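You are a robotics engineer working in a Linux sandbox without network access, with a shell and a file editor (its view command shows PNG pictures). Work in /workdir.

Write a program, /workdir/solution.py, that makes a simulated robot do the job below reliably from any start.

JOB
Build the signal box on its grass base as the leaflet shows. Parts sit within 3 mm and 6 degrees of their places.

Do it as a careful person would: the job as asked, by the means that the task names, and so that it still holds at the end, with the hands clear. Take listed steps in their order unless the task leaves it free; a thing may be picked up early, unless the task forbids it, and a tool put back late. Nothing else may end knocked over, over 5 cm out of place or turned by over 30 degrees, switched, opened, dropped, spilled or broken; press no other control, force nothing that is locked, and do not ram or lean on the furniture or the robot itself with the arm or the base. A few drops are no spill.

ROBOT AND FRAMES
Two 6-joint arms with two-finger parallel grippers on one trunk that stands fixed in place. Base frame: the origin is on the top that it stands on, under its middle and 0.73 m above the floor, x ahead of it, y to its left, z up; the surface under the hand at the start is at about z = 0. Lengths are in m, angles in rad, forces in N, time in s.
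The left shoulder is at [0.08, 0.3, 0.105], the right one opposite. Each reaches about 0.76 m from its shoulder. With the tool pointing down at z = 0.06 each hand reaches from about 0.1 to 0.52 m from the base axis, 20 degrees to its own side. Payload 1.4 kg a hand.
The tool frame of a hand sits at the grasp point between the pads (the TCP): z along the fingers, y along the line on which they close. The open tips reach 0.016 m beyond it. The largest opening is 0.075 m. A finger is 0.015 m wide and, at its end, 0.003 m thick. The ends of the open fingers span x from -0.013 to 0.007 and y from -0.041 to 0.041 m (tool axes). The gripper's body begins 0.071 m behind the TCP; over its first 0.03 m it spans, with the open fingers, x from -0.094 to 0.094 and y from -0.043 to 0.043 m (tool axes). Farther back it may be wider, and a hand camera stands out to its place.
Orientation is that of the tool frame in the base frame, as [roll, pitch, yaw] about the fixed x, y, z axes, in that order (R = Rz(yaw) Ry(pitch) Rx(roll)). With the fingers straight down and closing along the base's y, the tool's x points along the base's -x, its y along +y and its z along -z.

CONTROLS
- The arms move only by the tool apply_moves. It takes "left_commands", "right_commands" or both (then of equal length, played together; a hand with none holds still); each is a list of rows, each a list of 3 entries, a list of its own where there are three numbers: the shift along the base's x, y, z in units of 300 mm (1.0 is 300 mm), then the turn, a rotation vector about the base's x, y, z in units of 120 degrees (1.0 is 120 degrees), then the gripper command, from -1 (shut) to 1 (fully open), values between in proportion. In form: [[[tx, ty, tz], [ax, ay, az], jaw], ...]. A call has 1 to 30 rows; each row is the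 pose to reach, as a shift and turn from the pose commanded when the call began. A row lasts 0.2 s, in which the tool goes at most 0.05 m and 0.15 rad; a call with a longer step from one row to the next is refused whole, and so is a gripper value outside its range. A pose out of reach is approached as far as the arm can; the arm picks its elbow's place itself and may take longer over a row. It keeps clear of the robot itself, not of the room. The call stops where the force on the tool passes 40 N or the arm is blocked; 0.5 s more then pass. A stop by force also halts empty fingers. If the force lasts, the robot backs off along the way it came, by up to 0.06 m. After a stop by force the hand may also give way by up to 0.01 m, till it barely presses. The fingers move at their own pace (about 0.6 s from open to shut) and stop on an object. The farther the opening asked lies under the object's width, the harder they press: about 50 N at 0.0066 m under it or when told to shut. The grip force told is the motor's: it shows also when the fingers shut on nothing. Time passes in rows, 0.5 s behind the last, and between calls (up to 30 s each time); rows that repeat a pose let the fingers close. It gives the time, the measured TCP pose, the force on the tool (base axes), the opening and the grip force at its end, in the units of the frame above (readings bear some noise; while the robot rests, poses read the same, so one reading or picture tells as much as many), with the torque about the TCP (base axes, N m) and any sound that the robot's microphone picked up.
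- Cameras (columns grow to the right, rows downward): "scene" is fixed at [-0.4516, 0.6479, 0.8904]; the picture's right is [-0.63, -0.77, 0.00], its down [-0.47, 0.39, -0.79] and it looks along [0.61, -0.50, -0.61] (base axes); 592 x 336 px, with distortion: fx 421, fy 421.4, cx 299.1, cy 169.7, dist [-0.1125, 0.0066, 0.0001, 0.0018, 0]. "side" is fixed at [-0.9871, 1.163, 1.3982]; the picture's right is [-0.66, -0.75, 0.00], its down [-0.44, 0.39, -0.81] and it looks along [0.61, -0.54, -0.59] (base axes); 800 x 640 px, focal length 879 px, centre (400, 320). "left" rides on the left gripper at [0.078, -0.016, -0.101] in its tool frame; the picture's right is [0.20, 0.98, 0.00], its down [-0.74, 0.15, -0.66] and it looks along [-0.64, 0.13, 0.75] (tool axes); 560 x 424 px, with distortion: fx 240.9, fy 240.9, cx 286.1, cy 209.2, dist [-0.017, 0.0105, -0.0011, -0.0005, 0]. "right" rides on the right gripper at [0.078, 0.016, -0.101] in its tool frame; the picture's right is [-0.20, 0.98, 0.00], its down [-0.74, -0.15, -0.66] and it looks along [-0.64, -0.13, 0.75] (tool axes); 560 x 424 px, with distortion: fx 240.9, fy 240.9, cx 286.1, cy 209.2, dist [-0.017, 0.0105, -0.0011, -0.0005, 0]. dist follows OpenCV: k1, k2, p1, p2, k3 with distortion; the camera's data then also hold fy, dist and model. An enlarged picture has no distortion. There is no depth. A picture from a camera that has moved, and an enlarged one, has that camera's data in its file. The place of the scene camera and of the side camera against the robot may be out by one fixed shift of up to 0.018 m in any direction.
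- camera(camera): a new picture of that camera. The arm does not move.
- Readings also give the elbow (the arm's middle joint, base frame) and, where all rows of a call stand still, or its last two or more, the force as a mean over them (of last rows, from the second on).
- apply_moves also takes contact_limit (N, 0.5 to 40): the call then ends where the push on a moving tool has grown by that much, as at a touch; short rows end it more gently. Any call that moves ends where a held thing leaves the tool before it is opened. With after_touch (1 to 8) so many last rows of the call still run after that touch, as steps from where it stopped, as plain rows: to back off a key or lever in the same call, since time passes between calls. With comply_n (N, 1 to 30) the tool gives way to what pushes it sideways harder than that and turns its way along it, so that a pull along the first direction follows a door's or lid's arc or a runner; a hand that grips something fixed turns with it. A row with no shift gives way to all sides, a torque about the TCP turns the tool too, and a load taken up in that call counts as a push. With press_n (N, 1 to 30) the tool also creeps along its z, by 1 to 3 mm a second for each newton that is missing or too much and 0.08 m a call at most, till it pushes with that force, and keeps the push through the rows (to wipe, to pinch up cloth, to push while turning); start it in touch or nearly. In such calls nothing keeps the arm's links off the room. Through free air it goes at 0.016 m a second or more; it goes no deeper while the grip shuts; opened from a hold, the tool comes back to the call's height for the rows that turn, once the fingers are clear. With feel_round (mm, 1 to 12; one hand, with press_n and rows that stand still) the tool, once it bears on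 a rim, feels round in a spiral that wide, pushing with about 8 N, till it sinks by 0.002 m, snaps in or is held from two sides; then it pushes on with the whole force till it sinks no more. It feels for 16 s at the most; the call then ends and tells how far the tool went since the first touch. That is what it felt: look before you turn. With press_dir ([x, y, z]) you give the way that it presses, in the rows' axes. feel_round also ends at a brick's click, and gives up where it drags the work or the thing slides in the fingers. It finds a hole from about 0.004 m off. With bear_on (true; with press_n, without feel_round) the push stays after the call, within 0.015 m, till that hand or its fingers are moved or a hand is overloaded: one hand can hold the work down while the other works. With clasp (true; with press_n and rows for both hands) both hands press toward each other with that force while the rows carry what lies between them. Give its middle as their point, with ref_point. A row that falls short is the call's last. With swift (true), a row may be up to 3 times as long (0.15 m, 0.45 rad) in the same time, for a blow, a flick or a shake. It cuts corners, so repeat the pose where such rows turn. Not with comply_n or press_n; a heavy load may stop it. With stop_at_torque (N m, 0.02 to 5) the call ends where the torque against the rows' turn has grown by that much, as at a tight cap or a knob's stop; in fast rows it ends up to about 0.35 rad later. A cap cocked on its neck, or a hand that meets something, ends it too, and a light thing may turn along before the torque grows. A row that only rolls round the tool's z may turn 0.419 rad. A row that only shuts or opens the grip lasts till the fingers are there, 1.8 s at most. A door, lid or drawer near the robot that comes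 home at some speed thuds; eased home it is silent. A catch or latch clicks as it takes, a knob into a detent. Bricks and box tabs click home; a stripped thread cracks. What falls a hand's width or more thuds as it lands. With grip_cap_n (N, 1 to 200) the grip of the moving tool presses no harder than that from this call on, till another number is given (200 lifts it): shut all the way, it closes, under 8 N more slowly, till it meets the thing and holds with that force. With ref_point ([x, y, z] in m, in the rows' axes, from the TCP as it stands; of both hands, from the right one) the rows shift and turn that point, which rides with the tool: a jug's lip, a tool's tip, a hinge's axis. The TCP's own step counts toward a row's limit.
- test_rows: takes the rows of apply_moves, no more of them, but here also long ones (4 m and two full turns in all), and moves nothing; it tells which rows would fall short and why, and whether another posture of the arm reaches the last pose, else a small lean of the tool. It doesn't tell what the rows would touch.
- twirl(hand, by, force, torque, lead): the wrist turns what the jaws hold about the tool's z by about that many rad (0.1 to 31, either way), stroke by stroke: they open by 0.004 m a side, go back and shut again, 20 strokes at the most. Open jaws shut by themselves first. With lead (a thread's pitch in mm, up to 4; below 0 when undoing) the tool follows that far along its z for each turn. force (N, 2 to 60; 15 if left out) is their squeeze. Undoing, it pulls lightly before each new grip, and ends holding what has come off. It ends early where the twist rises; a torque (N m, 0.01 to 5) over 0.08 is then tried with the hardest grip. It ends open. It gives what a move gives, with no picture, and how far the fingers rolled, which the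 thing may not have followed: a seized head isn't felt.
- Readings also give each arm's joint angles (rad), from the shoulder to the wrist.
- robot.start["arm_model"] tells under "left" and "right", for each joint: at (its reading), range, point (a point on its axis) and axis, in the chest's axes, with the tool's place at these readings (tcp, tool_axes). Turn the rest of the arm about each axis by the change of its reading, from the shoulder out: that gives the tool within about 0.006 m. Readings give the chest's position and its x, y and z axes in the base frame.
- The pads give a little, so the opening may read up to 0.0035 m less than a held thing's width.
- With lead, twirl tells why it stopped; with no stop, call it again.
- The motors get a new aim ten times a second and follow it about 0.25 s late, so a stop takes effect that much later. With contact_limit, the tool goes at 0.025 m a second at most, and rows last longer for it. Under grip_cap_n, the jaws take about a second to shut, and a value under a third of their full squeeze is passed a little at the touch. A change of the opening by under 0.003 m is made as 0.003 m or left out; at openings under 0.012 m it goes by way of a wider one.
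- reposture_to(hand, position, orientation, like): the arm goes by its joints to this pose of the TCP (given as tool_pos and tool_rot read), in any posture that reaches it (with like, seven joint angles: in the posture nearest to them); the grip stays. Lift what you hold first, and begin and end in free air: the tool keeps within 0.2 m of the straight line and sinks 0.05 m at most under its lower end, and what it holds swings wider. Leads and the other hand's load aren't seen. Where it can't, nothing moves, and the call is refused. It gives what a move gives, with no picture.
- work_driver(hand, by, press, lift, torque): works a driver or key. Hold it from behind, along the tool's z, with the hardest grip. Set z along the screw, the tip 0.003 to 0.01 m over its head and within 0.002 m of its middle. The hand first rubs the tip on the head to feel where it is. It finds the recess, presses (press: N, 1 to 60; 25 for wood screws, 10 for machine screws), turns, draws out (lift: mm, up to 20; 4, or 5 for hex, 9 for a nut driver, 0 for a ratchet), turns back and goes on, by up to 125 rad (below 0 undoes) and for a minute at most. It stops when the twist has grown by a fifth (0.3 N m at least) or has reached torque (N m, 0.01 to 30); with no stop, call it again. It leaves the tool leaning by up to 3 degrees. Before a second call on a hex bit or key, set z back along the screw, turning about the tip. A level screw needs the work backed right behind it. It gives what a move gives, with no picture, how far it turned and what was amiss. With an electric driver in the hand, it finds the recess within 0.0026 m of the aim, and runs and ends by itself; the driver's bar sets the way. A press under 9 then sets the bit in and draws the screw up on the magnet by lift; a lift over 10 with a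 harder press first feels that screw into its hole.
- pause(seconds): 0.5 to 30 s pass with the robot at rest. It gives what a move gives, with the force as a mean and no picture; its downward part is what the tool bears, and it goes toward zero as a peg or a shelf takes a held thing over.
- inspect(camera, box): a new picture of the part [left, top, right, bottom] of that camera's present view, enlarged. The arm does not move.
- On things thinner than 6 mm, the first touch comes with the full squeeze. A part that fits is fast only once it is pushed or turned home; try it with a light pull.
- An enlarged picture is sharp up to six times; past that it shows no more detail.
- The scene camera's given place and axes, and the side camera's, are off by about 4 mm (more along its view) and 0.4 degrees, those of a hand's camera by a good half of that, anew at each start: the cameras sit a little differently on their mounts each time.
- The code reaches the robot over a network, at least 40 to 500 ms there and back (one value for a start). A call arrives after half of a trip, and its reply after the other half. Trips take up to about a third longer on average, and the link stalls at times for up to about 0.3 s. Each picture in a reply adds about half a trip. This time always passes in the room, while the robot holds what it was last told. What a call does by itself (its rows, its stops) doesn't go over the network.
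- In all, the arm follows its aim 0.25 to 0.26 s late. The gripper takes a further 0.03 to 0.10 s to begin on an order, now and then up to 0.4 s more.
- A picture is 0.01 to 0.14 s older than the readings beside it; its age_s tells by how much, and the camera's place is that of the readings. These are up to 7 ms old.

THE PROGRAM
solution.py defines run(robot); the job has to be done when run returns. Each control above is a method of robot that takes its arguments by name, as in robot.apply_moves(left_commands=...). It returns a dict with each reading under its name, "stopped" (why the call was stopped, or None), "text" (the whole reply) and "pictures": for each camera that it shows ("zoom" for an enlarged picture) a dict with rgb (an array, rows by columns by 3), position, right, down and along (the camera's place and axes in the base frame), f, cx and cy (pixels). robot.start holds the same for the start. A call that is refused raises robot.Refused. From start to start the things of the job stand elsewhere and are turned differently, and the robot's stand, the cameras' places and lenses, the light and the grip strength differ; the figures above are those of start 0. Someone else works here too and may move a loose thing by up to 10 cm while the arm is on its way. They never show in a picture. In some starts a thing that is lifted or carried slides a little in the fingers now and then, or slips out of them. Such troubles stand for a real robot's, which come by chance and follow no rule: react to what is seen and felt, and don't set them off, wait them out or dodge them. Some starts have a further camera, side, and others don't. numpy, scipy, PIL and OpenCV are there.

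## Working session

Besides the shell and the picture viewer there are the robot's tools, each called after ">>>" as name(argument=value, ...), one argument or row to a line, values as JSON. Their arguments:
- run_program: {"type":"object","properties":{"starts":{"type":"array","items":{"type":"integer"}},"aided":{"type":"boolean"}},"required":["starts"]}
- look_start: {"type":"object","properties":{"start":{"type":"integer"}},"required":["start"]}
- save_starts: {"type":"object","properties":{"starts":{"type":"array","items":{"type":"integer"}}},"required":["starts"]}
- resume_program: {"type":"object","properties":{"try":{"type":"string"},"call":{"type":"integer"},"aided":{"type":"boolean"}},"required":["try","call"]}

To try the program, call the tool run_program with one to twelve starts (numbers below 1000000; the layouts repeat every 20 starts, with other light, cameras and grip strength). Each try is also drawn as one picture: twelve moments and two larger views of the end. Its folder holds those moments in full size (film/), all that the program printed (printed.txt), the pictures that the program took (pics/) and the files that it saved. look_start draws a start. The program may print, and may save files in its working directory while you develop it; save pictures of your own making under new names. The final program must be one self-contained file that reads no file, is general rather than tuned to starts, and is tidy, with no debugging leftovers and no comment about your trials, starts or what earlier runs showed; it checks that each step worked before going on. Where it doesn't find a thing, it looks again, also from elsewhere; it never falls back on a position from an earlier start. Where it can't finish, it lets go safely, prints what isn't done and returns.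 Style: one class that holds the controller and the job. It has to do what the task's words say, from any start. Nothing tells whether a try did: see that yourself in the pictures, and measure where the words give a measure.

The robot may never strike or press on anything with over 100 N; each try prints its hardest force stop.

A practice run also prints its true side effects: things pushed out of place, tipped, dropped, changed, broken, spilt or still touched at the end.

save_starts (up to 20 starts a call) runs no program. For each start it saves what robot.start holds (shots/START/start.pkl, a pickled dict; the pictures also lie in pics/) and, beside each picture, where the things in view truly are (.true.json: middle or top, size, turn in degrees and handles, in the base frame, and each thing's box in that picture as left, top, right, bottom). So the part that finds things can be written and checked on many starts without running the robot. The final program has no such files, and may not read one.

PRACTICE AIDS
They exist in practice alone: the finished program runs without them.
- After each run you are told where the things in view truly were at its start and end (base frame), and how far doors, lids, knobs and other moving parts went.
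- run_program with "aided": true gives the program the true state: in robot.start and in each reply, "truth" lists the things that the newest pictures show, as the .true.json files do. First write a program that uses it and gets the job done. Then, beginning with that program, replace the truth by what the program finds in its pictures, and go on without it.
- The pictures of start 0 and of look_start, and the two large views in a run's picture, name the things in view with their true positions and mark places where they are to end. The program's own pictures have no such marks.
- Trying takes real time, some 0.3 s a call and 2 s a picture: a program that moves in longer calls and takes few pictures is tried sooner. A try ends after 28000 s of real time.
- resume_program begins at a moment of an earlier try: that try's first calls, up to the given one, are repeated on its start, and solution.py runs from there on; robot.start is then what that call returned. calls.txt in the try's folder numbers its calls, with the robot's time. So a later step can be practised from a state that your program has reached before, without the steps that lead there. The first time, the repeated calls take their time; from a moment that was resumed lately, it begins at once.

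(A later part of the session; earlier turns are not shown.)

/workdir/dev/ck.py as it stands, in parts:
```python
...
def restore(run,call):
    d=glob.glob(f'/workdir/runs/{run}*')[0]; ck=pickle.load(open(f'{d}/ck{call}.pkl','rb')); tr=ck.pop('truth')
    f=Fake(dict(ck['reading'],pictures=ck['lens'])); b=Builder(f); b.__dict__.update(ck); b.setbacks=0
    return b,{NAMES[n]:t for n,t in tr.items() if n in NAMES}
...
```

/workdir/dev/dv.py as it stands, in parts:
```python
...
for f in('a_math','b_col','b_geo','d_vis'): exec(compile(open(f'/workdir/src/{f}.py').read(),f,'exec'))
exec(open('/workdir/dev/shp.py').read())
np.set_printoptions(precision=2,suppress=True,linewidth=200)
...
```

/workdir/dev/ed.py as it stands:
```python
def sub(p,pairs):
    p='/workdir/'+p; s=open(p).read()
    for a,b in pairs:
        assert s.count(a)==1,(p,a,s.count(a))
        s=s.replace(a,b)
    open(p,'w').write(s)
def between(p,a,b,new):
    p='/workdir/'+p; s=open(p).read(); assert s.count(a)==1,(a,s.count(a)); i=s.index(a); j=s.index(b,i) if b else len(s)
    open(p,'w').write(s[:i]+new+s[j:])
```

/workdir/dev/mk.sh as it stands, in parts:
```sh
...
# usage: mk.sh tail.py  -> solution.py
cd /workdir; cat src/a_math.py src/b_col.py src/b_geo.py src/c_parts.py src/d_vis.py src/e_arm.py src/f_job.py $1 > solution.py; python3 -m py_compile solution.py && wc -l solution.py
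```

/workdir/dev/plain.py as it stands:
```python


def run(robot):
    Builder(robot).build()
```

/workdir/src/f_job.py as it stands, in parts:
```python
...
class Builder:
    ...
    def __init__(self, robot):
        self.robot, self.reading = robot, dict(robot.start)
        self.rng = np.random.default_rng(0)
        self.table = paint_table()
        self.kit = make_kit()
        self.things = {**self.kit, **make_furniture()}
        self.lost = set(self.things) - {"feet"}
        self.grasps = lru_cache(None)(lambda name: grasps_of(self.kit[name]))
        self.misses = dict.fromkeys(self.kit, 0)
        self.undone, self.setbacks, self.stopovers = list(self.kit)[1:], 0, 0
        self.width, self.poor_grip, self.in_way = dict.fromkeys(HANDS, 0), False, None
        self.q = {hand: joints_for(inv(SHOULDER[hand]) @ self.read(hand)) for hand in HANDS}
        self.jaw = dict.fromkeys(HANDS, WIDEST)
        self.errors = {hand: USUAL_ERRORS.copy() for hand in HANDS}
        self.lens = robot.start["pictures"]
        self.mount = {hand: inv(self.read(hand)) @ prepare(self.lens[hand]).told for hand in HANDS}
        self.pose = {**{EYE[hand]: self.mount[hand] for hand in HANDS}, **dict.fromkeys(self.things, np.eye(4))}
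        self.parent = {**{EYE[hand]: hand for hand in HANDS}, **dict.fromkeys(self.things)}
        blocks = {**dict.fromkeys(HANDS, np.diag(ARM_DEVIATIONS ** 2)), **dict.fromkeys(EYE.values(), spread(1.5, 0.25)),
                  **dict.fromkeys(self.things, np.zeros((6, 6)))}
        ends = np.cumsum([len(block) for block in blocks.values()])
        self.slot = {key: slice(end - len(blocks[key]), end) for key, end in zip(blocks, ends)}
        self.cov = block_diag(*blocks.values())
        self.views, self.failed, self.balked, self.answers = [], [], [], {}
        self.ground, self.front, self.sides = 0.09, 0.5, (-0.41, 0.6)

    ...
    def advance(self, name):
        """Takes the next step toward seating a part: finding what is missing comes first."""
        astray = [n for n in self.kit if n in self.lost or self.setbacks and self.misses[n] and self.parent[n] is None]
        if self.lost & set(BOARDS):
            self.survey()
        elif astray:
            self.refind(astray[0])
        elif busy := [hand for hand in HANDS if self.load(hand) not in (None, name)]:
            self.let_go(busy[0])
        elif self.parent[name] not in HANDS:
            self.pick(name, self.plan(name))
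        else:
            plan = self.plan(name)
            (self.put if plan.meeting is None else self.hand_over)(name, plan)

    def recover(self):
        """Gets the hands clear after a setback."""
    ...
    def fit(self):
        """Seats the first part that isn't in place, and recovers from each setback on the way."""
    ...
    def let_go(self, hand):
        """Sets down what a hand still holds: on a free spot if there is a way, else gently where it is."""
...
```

View /workdir/runs/044_start1012/film.png

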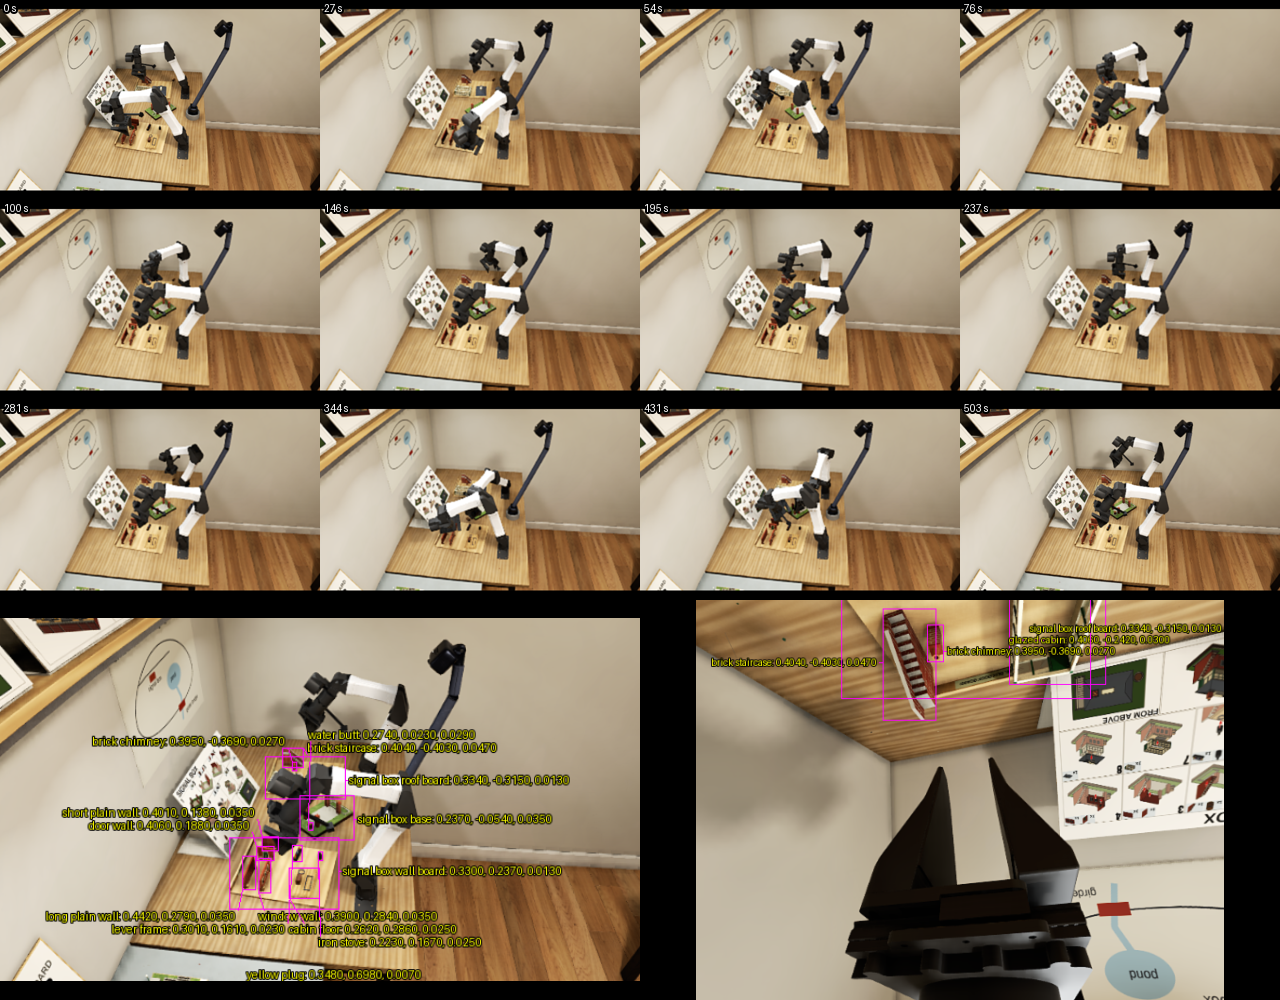

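```bash
cd /workdir; cp solution.py /tmp/sol_044.py; python3 - <<'E'
import sys; sys.path.insert(0,'/workdir/dev')
from ed import *
sub('src/f_job.py',[
('self.undone, self.setbacks, self.stopovers = list(self.kit)[1:], 0, 0','self.undone, self.setbacks, self.stopovers, self.dead_ends = list(self.kit)[1:], 0, 0, 0'),
('''        else:
            plan = self.plan(name)
            (self.put if plan.meeting is None else self.hand_over)(name, plan)
''','''        else:
            self.deliver(name)

    def deliver(self, name):
        """Takes a held part onward. If time and again there is no way from this hold, it is set down and looked for anew."""
        self.dead_ends += 1
        if self.dead_ends > 3:
            self.dead_ends, self.misses[name] = 0, 1
            return self.let_go(self.parent[name])
        plan = self.plan(name)
        self.dead_ends = 0
        (self.put if plan.meeting is None else self.hand_over)(name, plan)
''')])
E
dev/mk.sh dev/plain.py; cd dev; cat > t83.py <<'E'
from ck import *
b,tr=restore('042_start252',259); name=b.undone[0]; b.holds=lambda h:True; b.misses=dict.fromkeys(b.kit,0); b.suspects=lambda:[]
def none(n): print('plan fails'); raise RuntimeError('no way')
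def refind(n): print('refind',n,b.parent[n]); raise SystemExit
b.plan=none; b.transfer=lambda *a:SimpleNamespace(cost=np.inf); b.refind=refind; b.fit()
E
timeout 30 python3 t83.py 2>&1 | tail -6
```

```text
1912 solution.py
plan fails
plan fails
plan fails
refind butt None
```

View /workdir/pics/a.png

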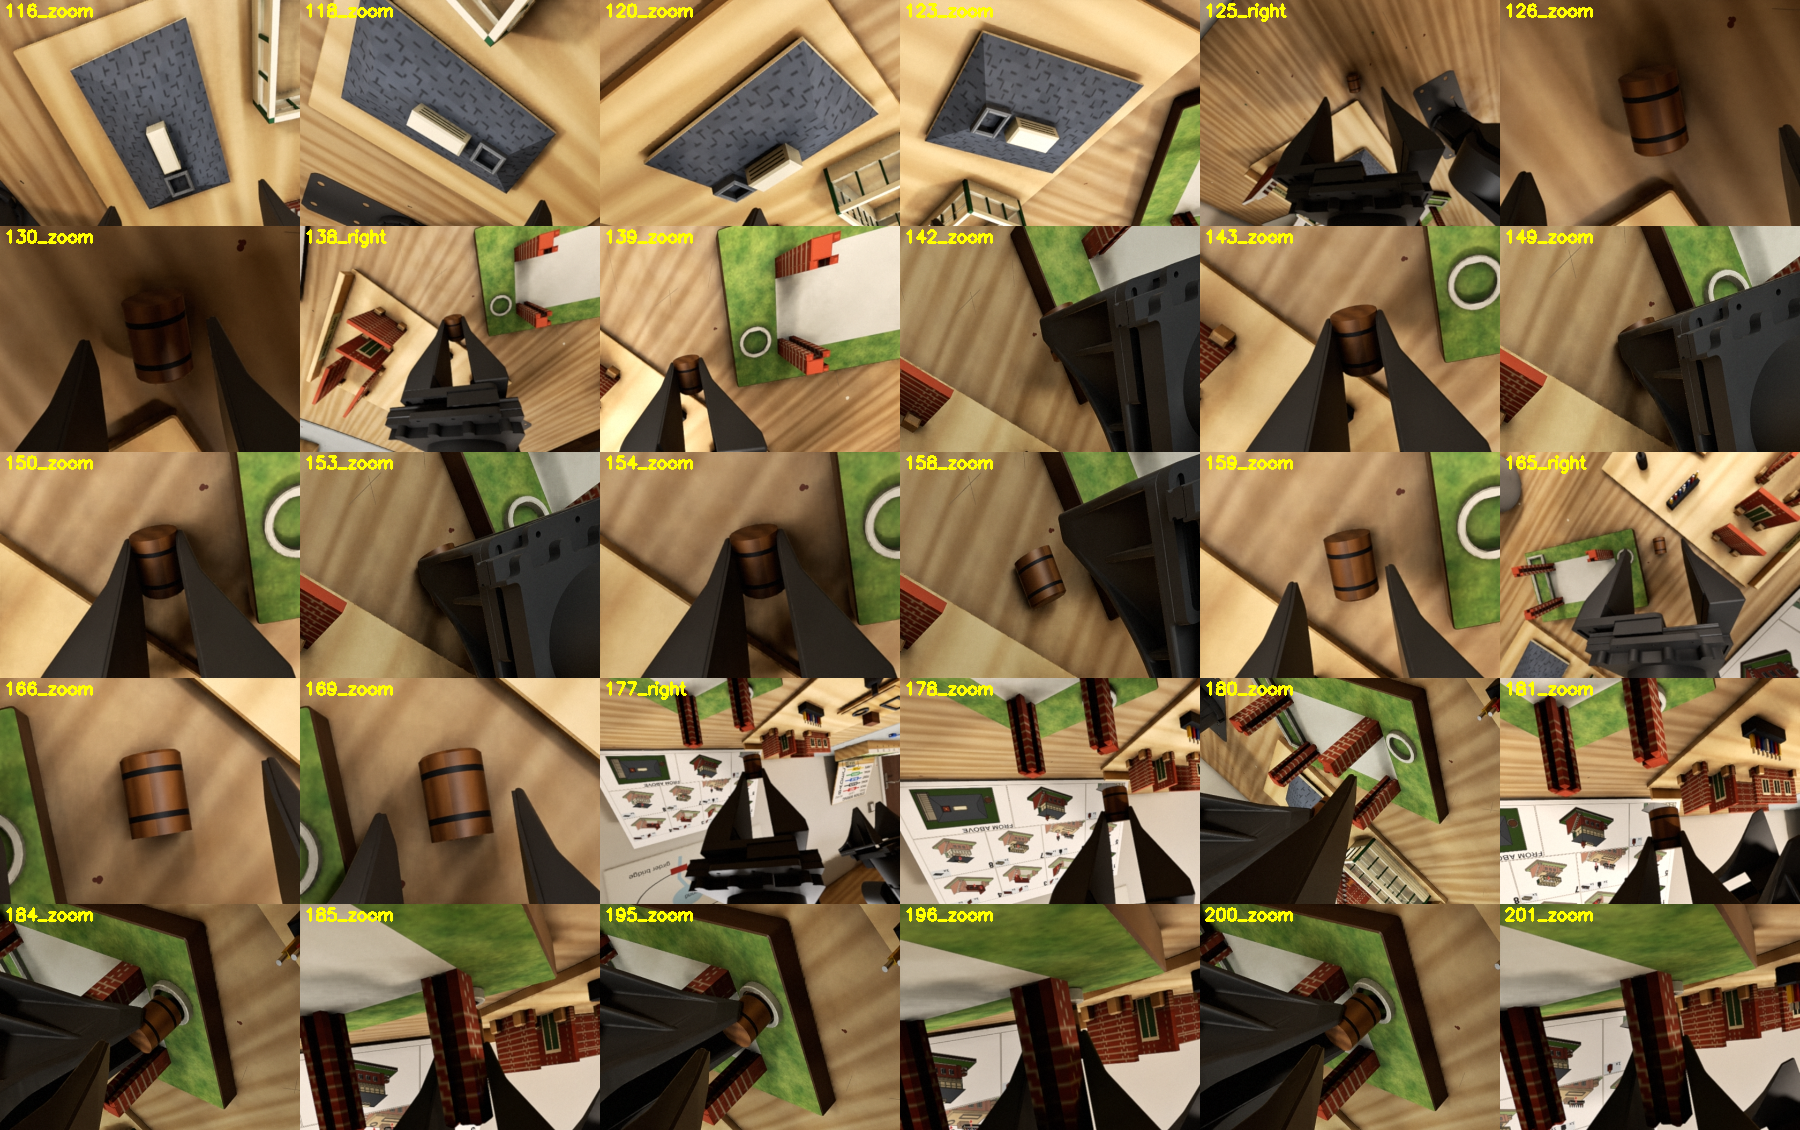

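>>> run_program(
  starts=[1032,1005,1008,1010,1014,1019],
  aided=false,
)

```text
start 1032: the program ran to its end; ended at 1557 s after 594 calls; force stops 0; side effects: none; picture: runs/045_start1032/film.png
truly, at the start (base frame, m): signal box base middle [0.24, -0.044, 0.035], turned -134.0 degrees; brick staircase middle [0.404, -0.403, 0.047], turned -90.0 degrees; window wall middle [0.39, 0.284, 0.035], turned -95.0 degrees; long plain wall middle [0.442, 0.279, 0.035], turned -95.0 degrees; door wall middle [0.406, 0.188, 0.035], turned -5.0 degrees; short plain wall middle [0.401, 0.138, 0.035], turned -5.0 degrees; cabin floor middle [0.262, 0.286, 0.025], turned -92.0 degrees; lever frame middle [0.301, 0.161, 0.023], turned -101.0 degrees; iron stove middle [0.223, 0.167, 0.025], turned -95.0 degrees; glazed cabin middle [0.406, -0.242, 0.03], turned -5.0 degrees; slate roof middle [0.262, -0.275, 0.028], turned -86.0 degrees; brick chimney middle [0.395, -0.369, 0.027], turned 83.0 degrees; water butt middle [0.168, -0.468, 0.01], turned -22.0 degrees; signal box wall board middle [0.33, 0.237, 0.013], turned -95.0 degrees; signal box roof board middle [0.334, -0.315, 0.013], turned -90.0 degrees; signal box leaflet middle [0.624, -0.02, 0.133], turned -93.0 degrees
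truly, at the end (base frame, m): signal box base middle [0.24, -0.045, 0.035], turned -134.0 degrees; brick staircase middle [0.179, -0.095, 0.055], turned -134.0 degrees; window wall middle [0.218, -0.024, 0.043], turned 46.0 degrees; long plain wall middle [0.262, -0.067, 0.043], turned -134.0 degrees; door wall middle [0.278, -0.006, 0.043], turned -44.0 degrees; short plain wall middle [0.202, -0.085, 0.043], turned -44.0 degrees; cabin floor middle [0.241, -0.046, 0.082], turned -134.0 degrees; lever frame middle [0.234, -0.028, 0.093], turned 46.0 degrees; iron stove middle [0.226, -0.081, 0.095], turned -131.0 degrees; glazed cabin middle [0.24, -0.045, 0.096], turned -134.0 degrees; slate roof middle [0.24, -0.045, 0.133], turned -134.0 degrees; brick chimney middle [0.214, -0.071, 0.158], turned 46.0 degrees; water butt middle [0.281, 0.03, 0.029], turned 85.0 degrees; signal box roof board middle [0.334, -0.315, 0.013], turned -90.0 degrees; signal box wall board middle [0.33, 0.237, 0.013], turned -95.0 degrees; yellow plug middle [0.348, 0.698, 0.007], turned -90.0 degrees

start 1005: the program ran to its end; ended at 4109 s after 1384 calls; force stops 0; side effects: none; picture: runs/045_start1005/film.png
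truly, at the start (base frame, m): signal box base middle [0.332, -0.047, 0.035], turned 156.0 degrees; brick staircase middle [0.402, -0.403, 0.047], turned -91.0 degrees; window wall middle [0.389, 0.287, 0.035], turned -90.0 degrees; long plain wall middle [0.442, 0.287, 0.035], turned -90.0 degrees; door wall middle [0.414, 0.193, 0.035], turned 0.0 degrees; short plain wall middle [0.414, 0.143, 0.035], turned 0.0 degrees; cabin floor middle [0.262, 0.277, 0.025], turned -87.0 degrees; lever frame middle [0.312, 0.157, 0.023], turned -96.0 degrees; iron stove middle [0.234, 0.155, 0.025], turned -90.0 degrees; glazed cabin middle [0.405, -0.234, 0.03], turned -39.0 degrees; slate roof middle [0.245, -0.258, 0.028], turned 5.0 degrees; brick chimney middle [0.364, -0.47, 0.007], turned 132.0 degrees; water butt middle [0.198, -0.392, 0.021], turned 148.0 degrees; signal box wall board middle [0.334, 0.235, 0.013], turned -90.0 degrees; signal box roof board middle [0.333, -0.314, 0.013], turned -91.0 degrees; signal box leaflet middle [0.618, 0.048, 0.133], turned -94.0 degrees
truly, at the end (base frame, m): signal box base middle [0.299, 0.384, 0.057], turned -121.0 degrees; brick staircase middle [0.271, 0.188, 0.03], turned 137.0 degrees; window wall middle [0.389, 0.254, 0.035], turned -90.0 degrees; long plain wall middle [0.44, 0.268, 0.035], turned -89.0 degrees; door wall middle [0.414, 0.193, 0.035], turned 0.0 degrees; short plain wall middle [0.272, 0.339, 0.078], turned -31.0 degrees; cabin floor middle [0.262, 0.277, 0.024], turned -87.0 degrees; lever frame middle [0.336, 0.147, 0.015], turned -105.0 degrees; iron stove middle [0.234, 0.155, 0.025], turned -90.0 degrees; glazed cabin middle [0.405, -0.234, 0.03], turned -39.0 degrees; slate roof middle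 [0.245, -0.258, 0.028], turned 5.0 degrees; brick chimney middle [0.364, -0.47, 0.007], turned 132.0 degrees; water butt middle [0.632, 0.372, 0.013], turned -14.0 degrees; signal box roof board middle [0.333, -0.314, 0.013], turned -91.0 degrees; signal box wall board middle [0.334, 0.235, 0.013], turned -90.0 degrees; signal box leaflet middle [0.618, 0.048, 0.133], turned -94.0 degrees
Not done (can't find the floor). Not in place: short wall, long wall, door wall, window wall, floor, stove, levers, cabin, roof, chimney.

start 1008: the program ran to its end; ended at 1751 s after 1236 calls; force stops 0; side effects: none; picture: runs/045_start1008/film.png
truly, at the start (base frame, m): signal box base middle [0.244, -0.049, 0.035], turned -35.0 degrees; brick staircase middle [0.396, -0.405, 0.047], turned -89.0 degrees; window wall middle [0.389, 0.287, 0.035], turned -90.0 degrees; long plain wall middle [0.442, 0.287, 0.035], turned -90.0 degrees; door wall middle [0.414, 0.193, 0.035], turned 0.0 degrees; short plain wall middle [0.414, 0.143, 0.035], turned 0.0 degrees; cabin floor middle [0.262, 0.277, 0.025], turned -87.0 degrees; lever frame middle [0.312, 0.157, 0.023], turned -96.0 degrees; iron stove middle [0.157, 0.175, 0.017], turned 71.0 degrees; glazed cabin middle [0.398, -0.275, 0.03], turned -92.0 degrees; slate roof middle [0.251, -0.281, 0.028], turned -85.0 degrees; brick chimney middle [0.277, -0.423, 0.027], turned -111.0 degrees; water butt middle [0.132, -0.456, 0.013], turned -122.0 degrees; signal box roof board middle [0.324, -0.319, 0.013], turned -89.0 degrees; signal box wall board middle [0.334, 0.235, 0.013], turned -90.0 degrees; signal box leaflet middle [0.609, -0.1, 0.133], turned -91.0 degrees
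truly, at the end (base frame, m): signal box base middle [0.244, -0.049, 0.035], turned -35.0 degrees; brick staircase middle [0.303, -0.101, 0.055], turned -35.0 degrees; window wall middle [0.226, -0.074, 0.043], turned 145.0 degrees; long plain wall middle [0.262, -0.024, 0.043], turned -35.0 degrees; door wall middle [0.199, -0.016, 0.043], turned -125.0 degrees; short plain wall middle [0.289, -0.08, 0.043], turned 55.0 degrees; cabin floor middle [0.244, -0.049, 0.082], turned -35.0 degrees; lever frame middle [0.228, -0.058, 0.093], turned -35.0 degrees; iron stove middle [0.282, -0.059, 0.095], turned 85.0 degrees; glazed cabin middle [0.244, -0.049, 0.096], turned -35.0 degrees; slate roof middle [0.243, -0.05, 0.133], turned -36.0 degrees; brick chimney middle [0.272, -0.07, 0.158], turned -125.0 degrees; water butt middle [0.164, -0.019, 0.029], turned -161.0 degrees; signal box roof board middle [0.324, -0.319, 0.013], turned -89.0 degrees; signal box wall board middle [0.334, 0.235, 0.013], turned -90.0 degrees; signal box leaflet middle [0.609, -0.1, 0.133], turned -91.0 degrees

start 1010: the program ran to its end; ended at 1297 s after 783 calls; force stops 0; side effects: none; picture: runs/045_start1010/film.png
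truly, at the start (base frame, m): signal box base middle [0.282, -0.028, 0.035], turned -161.0 degrees; brick staircase middle [0.404, -0.403, 0.047], turned -90.0 degrees; window wall middle [0.389, 0.287, 0.035], turned -90.0 degrees; long plain wall middle [0.442, 0.287, 0.035], turned -90.0 degrees; door wall middle [0.414, 0.193, 0.035], turned 0.0 degrees; short plain wall middle [0.414, 0.143, 0.035], turned 0.0 degrees; cabin floor middle [0.262, 0.277, 0.025], turned -87.0 degrees; lever frame middle [0.312, 0.157, 0.023], turned -96.0 degrees; iron stove middle [0.153, 0.152, 0.017], turned -92.0 degrees; glazed cabin middle [0.409, -0.273, 0.03], turned -93.0 degrees; slate roof middle [0.26, -0.373, 0.028], turned 45.0 degrees; brick chimney middle [0.392, -0.171, 0.007], turned -30.0 degrees; water butt middle [0.166, -0.242, 0.013], turned -23.0 degrees; signal box roof board middle [0.334, -0.315, 0.013], turned -90.0 degrees; signal box wall board middle [0.334, 0.235, 0.013], turned -90.0 degrees; signal box leaflet middle [0.618, -0.131, 0.133], turned -93.0 degrees
truly, at the end (base frame, m): signal box base middle [0.282, -0.028, 0.035], turned -161.0 degrees; brick staircase middle [0.205, -0.045, 0.055], turned -160.0 degrees; window wall middle [0.272, 0.001, 0.043], turned 19.0 degrees; long plain wall middle [0.293, -0.058, 0.043], turned 19.0 degrees; door wall middle [0.335, -0.01, 0.043], turned -71.0 degrees; short plain wall middle [0.23, -0.046, 0.043], turned -71.0 degrees; cabin floor middle [0.282, -0.027, 0.082], turned -161.0 degrees; lever frame middle [0.283, -0.008, 0.093], turned -161.0 degrees; iron stove middle [0.252, -0.052, 0.095], turned -119.0 degrees; glazed cabin middle [0.282, -0.027, 0.096], turned -161.0 degrees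; slate roof middle [0.282, -0.026, 0.133], turned -161.0 degrees; brick chimney middle [0.248, -0.037, 0.158], turned 20.0 degrees; water butt middle [0.353, 0.02, 0.029], turned -52.0 degrees; signal box roof board middle [0.334, -0.315, 0.013], turned -90.0 degrees; signal box wall board middle [0.334, 0.235, 0.013], turned -90.0 degrees; signal box leaflet middle [0.618, -0.131, 0.133], turned -93.0 degrees

start 1014: the program ran to its end; ended at 1172 s after 506 calls; force stops 0; side effects: none; picture: runs/045_start1014/film.png
truly, at the start (base frame, m): signal box base middle [0.267, -0.052, 0.035], turned -131.0 degrees; brick staircase middle [0.404, -0.403, 0.047], turned -90.0 degrees; window wall middle [0.387, 0.302, 0.035], turned -89.0 degrees; long plain wall middle [0.44, 0.303, 0.035], turned -89.0 degrees; door wall middle [0.414, 0.208, 0.035], turned 1.0 degrees; short plain wall middle [0.415, 0.158, 0.035], turned 1.0 degrees; cabin floor middle [0.26, 0.29, 0.025], turned -86.0 degrees; lever frame middle [0.312, 0.171, 0.023], turned -95.0 degrees; iron stove middle [0.234, 0.167, 0.025], turned -89.0 degrees; glazed cabin middle [0.405, -0.305, 0.03], turned -115.0 degrees; slate roof middle [0.262, -0.275, 0.028], turned -86.0 degrees; brick chimney middle [0.337, -0.436, 0.027], turned -115.0 degrees; water butt middle [0.183, -0.408, 0.021], turned 72.0 degrees; signal box roof board middle [0.334, -0.315, 0.013], turned -90.0 degrees; signal box wall board middle [0.333, 0.249, 0.013], turned -89.0 degrees; signal box leaflet middle [0.613, -0.036, 0.133], turned -89.0 degrees
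truly, at the end (base frame, m): signal box base middle [0.267, -0.052, 0.035], turned -131.0 degrees; brick staircase middle [0.208, -0.105, 0.055], turned -131.0 degrees; window wall middle [0.244, -0.032, 0.043], turned -131.0 degrees; long plain wall middle [0.291, -0.072, 0.043], turned -131.0 degrees; door wall middle [0.304, -0.01, 0.043], turned -41.0 degrees; short plain wall middle [0.231, -0.094, 0.043], turned -41.0 degrees; cabin floor middle [0.268, -0.052, 0.082], turned -131.0 degrees; lever frame middle [0.26, -0.035, 0.093], turned 49.0 degrees; iron stove middle [0.254, -0.088, 0.095], turned -122.0 degrees; glazed cabin middle [0.268, -0.052, 0.096], turned -132.0 degrees; slate roof middle [0.267, -0.052, 0.133], turned -132.0 degrees; brick chimney middle [0.243, -0.079, 0.158], turned -42.0 degrees; water butt middle [0.306, 0.025, 0.029], turned 28.0 degrees; signal box roof board middle [0.334, -0.315, 0.013], turned -90.0 degrees; signal box wall board middle [0.333, 0.249, 0.013], turned -89.0 degrees; yellow plug middle [0.348, 0.698, 0.007], turned -90.0 degrees

start 1019: the program ran to its end; ended at 1416 s after 645 calls; force stops 0; side effects: none; picture: runs/045_start1019/film.png
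truly, at the start (base frame, m): signal box base middle [0.316, 0.104, 0.035], turned -180.0 degrees; brick staircase middle [0.404, -0.253, 0.047], turned -90.0 degrees; window wall middle [0.389, 0.437, 0.035], turned -90.0 degrees; long plain wall middle [0.442, 0.437, 0.035], turned -90.0 degrees; door wall middle [0.414, 0.343, 0.035], turned 0.0 degrees; short plain wall middle [0.414, 0.293, 0.035], turned 0.0 degrees; cabin floor middle [0.262, 0.427, 0.025], turned -87.0 degrees; lever frame middle [0.312, 0.307, 0.023], turned -96.0 degrees; iron stove middle [0.3, 0.234, 0.017], turned 172.0 degrees; glazed cabin middle [0.409, -0.123, 0.03], turned -93.0 degrees; slate roof middle [0.274, -0.088, 0.028], turned 17.0 degrees; brick chimney middle [0.287, -0.246, 0.027], turned 34.0 degrees; water butt middle [0.126, -0.087, 0.013], turned -28.0 degrees; signal box wall board middle [0.334, 0.385, 0.013], turned -90.0 degrees; signal box roof board middle [0.334, -0.165, 0.013], turned -90.0 degrees; signal box leaflet middle [0.614, 0.182, 0.133], turned -90.0 degrees
truly, at the end (base frame, m): signal box base middle [0.316, 0.104, 0.035], turned -180.0 degrees; brick staircase middle [0.237, 0.112, 0.055], turned -180.0 degrees; window wall middle [0.316, 0.135, 0.043], turned 180.0 degrees; long plain wall middle [0.317, 0.073, 0.043], turned -180.0 degrees; door wall middle [0.371, 0.104, 0.043], turned -90.0 degrees; short plain wall middle [0.261, 0.104, 0.043], turned -90.0 degrees; cabin floor middle [0.316, 0.104, 0.082], turned -180.0 degrees; lever frame middle [0.324, 0.121, 0.093], turned 180.0 degrees; iron stove middle [0.281, 0.09, 0.095], turned -139.0 degrees; glazed cabin middle [0.317, 0.105, 0.096], turned -180.0 degrees; slate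 roof middle [0.316, 0.105, 0.133], turned 180.0 degrees; brick chimney middle [0.28, 0.105, 0.158], turned 90.0 degrees; water butt middle [0.399, 0.127, 0.029], turned 64.0 degrees; signal box wall board middle [0.334, 0.385, 0.013], turned -90.0 degrees; signal box roof board middle [0.334, -0.165, 0.013], turned -90.0 degrees; signal box leaflet middle [0.614, 0.182, 0.133], turned -90.0 degrees
```

```bash
cd /workdir; ls -ld --time-style=full-iso runs/045_* | cut -c38-; cd runs/045_start1005; awk '{printf "%s:%d:%s ",$1,$2,substr($4,1,1)}' calls.txt | cut -d' ' -f150-330; ls film; python3 - <<'E'
import glob,cv2,numpy as np
fs=sorted(glob.glob('pics/*.png'),key=lambda f:int(f[5:].split('_')[0]))
print(len(fs)); fs=fs[76:136]
ims=[]
for f in fs:
    im=cv2.resize(cv2.imread(f),(200,151),interpolation=cv2.INTER_AREA); cv2.putText(im,f[5:-4],(4,14),0,.45,(0,255,255),1); ims.append(im)
cv2.imwrite('/workdir/pics/a.png',np.vstack([np.hstack(ims[i:i+10]) for i in range(0,60,10)]))
E
```

```text
-27 23:19:07.023172323 +0000 runs/045_start1005
-27 22:48:26.543094694 +0000 runs/045_start1008
-27 22:45:04.199086160 +0000 runs/045_start1010
-27 22:43:08.771081291 +0000 runs/045_start1014
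-27 22:44:44.863085344 +0000 runs/045_start1019
-27 22:46:49.683090609 +0000 runs/045_start1032
150:391:a 151:394:a 152:394:i 153:394:i 154:396:a 155:399:a 156:399:i 157:400:i 158:406:a 159:412:a 160:414:a 161:414:c 162:414:i 163:416:a 164:421:a 165:421:i 166:423:a 167:425:a 168:426:a 169:429:a 170:436:a 171:439:a 172:439:c 173:439:i 174:445:a 175:445:i 176:445:i 177:452:a 178:455:a 179:458:a 180:458:i 181:458:i 182:460:a 183:460:i 184:460:i 185:461:a 186:465:a 187:465:i 188:465:i 189:471:a 190:478:a 191:481:a 192:481:c 193:482:i 194:483:a 195:488:a 196:491:a 197:491:i 198:493:a 199:494:a 200:496:a 201:499:a 202:504:a 203:504:c 204:505:i 205:509:a 206:509:i 207:509:i 208:516:a 209:516:i 210:516:i 211:519:a 212:522:a 213:522:i 214:522:i 215:523:a 216:527:a 217:527:i 218:527:i 219:533:a 220:536:a 221:536:c 222:537:i 223:538:a 224:543:a 225:546:a 226:546:i 227:548:a 228:550:a 229:551:a 230:554:a 231:560:a 232:560:c 233:561:i 234:568:a 235:568:i 236:568:i 237:571:a 238:571:i 239:571:i 240:575:a 241:578:a 242:581:a 243:584:a 244:588:a 245:591:a 246:593:a 247:593:i 248:593:i 249:596:a 250:596:i 251:596:i 252:600:a 253:600:i 254:600:i 255:603:a 256:603:i 257:604:i 258:606:a 259:610:a 260:610:i 261:610:i 262:614:a 263:620:a 264:623:a 265:623:i 266:623:i 267:627:a 268:627:i 269:627:i 270:634:a 271:634:i 272:634:i 273:638:a 274:638:i 275:638:i 276:645:a 277:645:i 278:645:i 279:651:a 280:651:i 281:652:i 282:656:a 283:660:a 284:660:i 285:660:i 286:667:a 287:669:a 288:669:i 289:669:i 290:676:a 291:679:a 292:685:a 293:688:a 294:688:i 295:688:i 296:693:a 297:693:i 298:693:i 299:696:a 300:696:i 301:696:i 302:701:a 303:701:i 304:701:i 305:708:a 306:713:a 307:713:i 308:714:i 309:720:a 310:720:i 311:720:i 312:723:a 313:728:a 314:728:i 315:728:i 316:733:a 317:733:i 318:733:i 319:741:a 320:745:a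 321:745:i 322:751:a 323:751:i 324:754:a 325:759:a 326:759:i 327:759:i 328:766:a 329:766:i 330:766:i
00_0s.png
01_68s.png
02_208s.png
03_353s.png
04_549s.png
05_848s.png
06_1332s.png
07_1668s.png
08_2104s.png
09_2609s.png
10_3399s.png
11_4109s.png
746
```

View /workdir/runs/045_start1005/film.png

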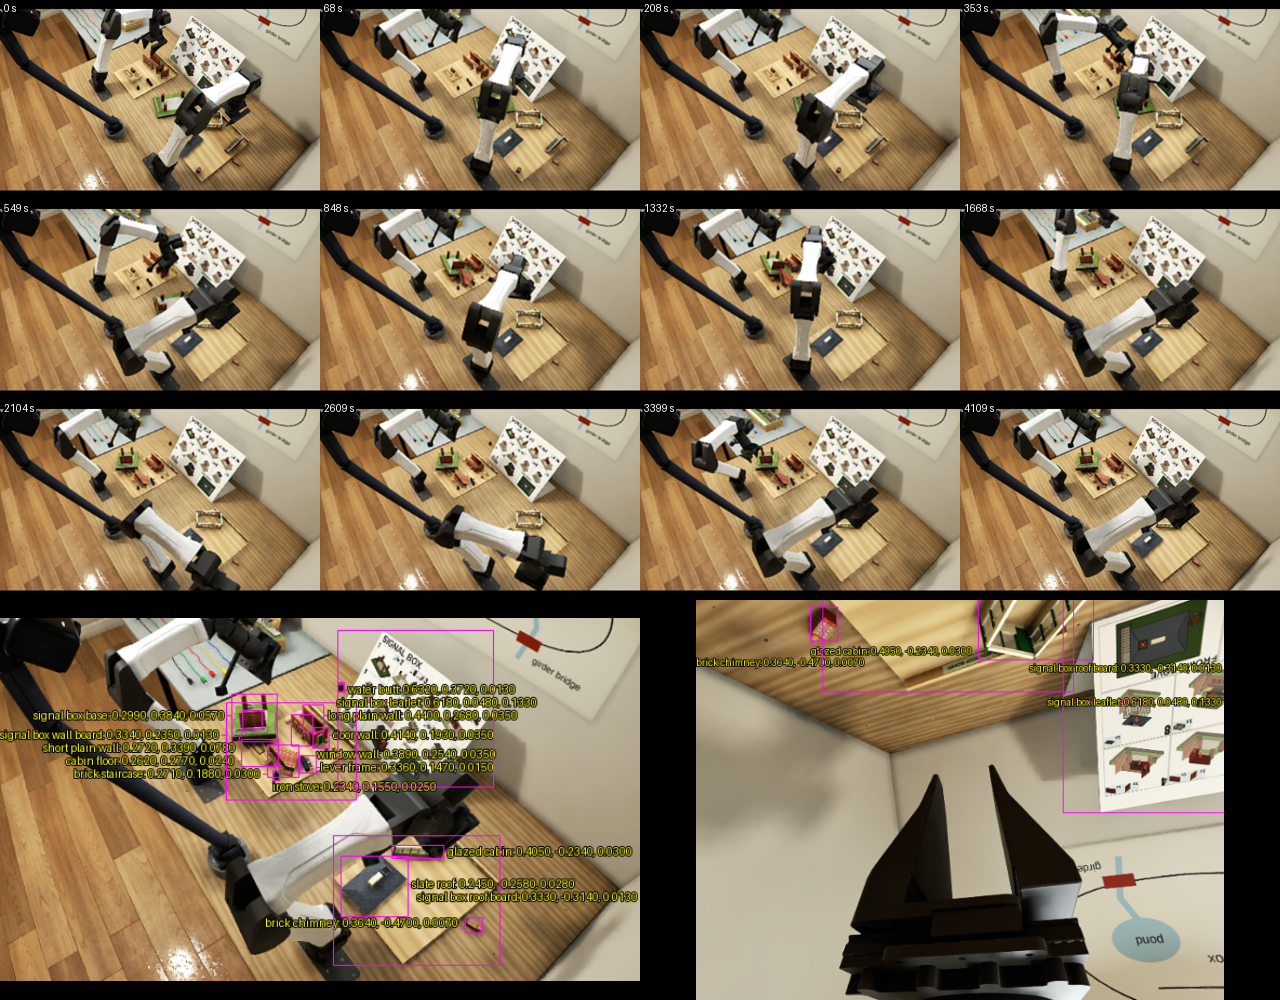

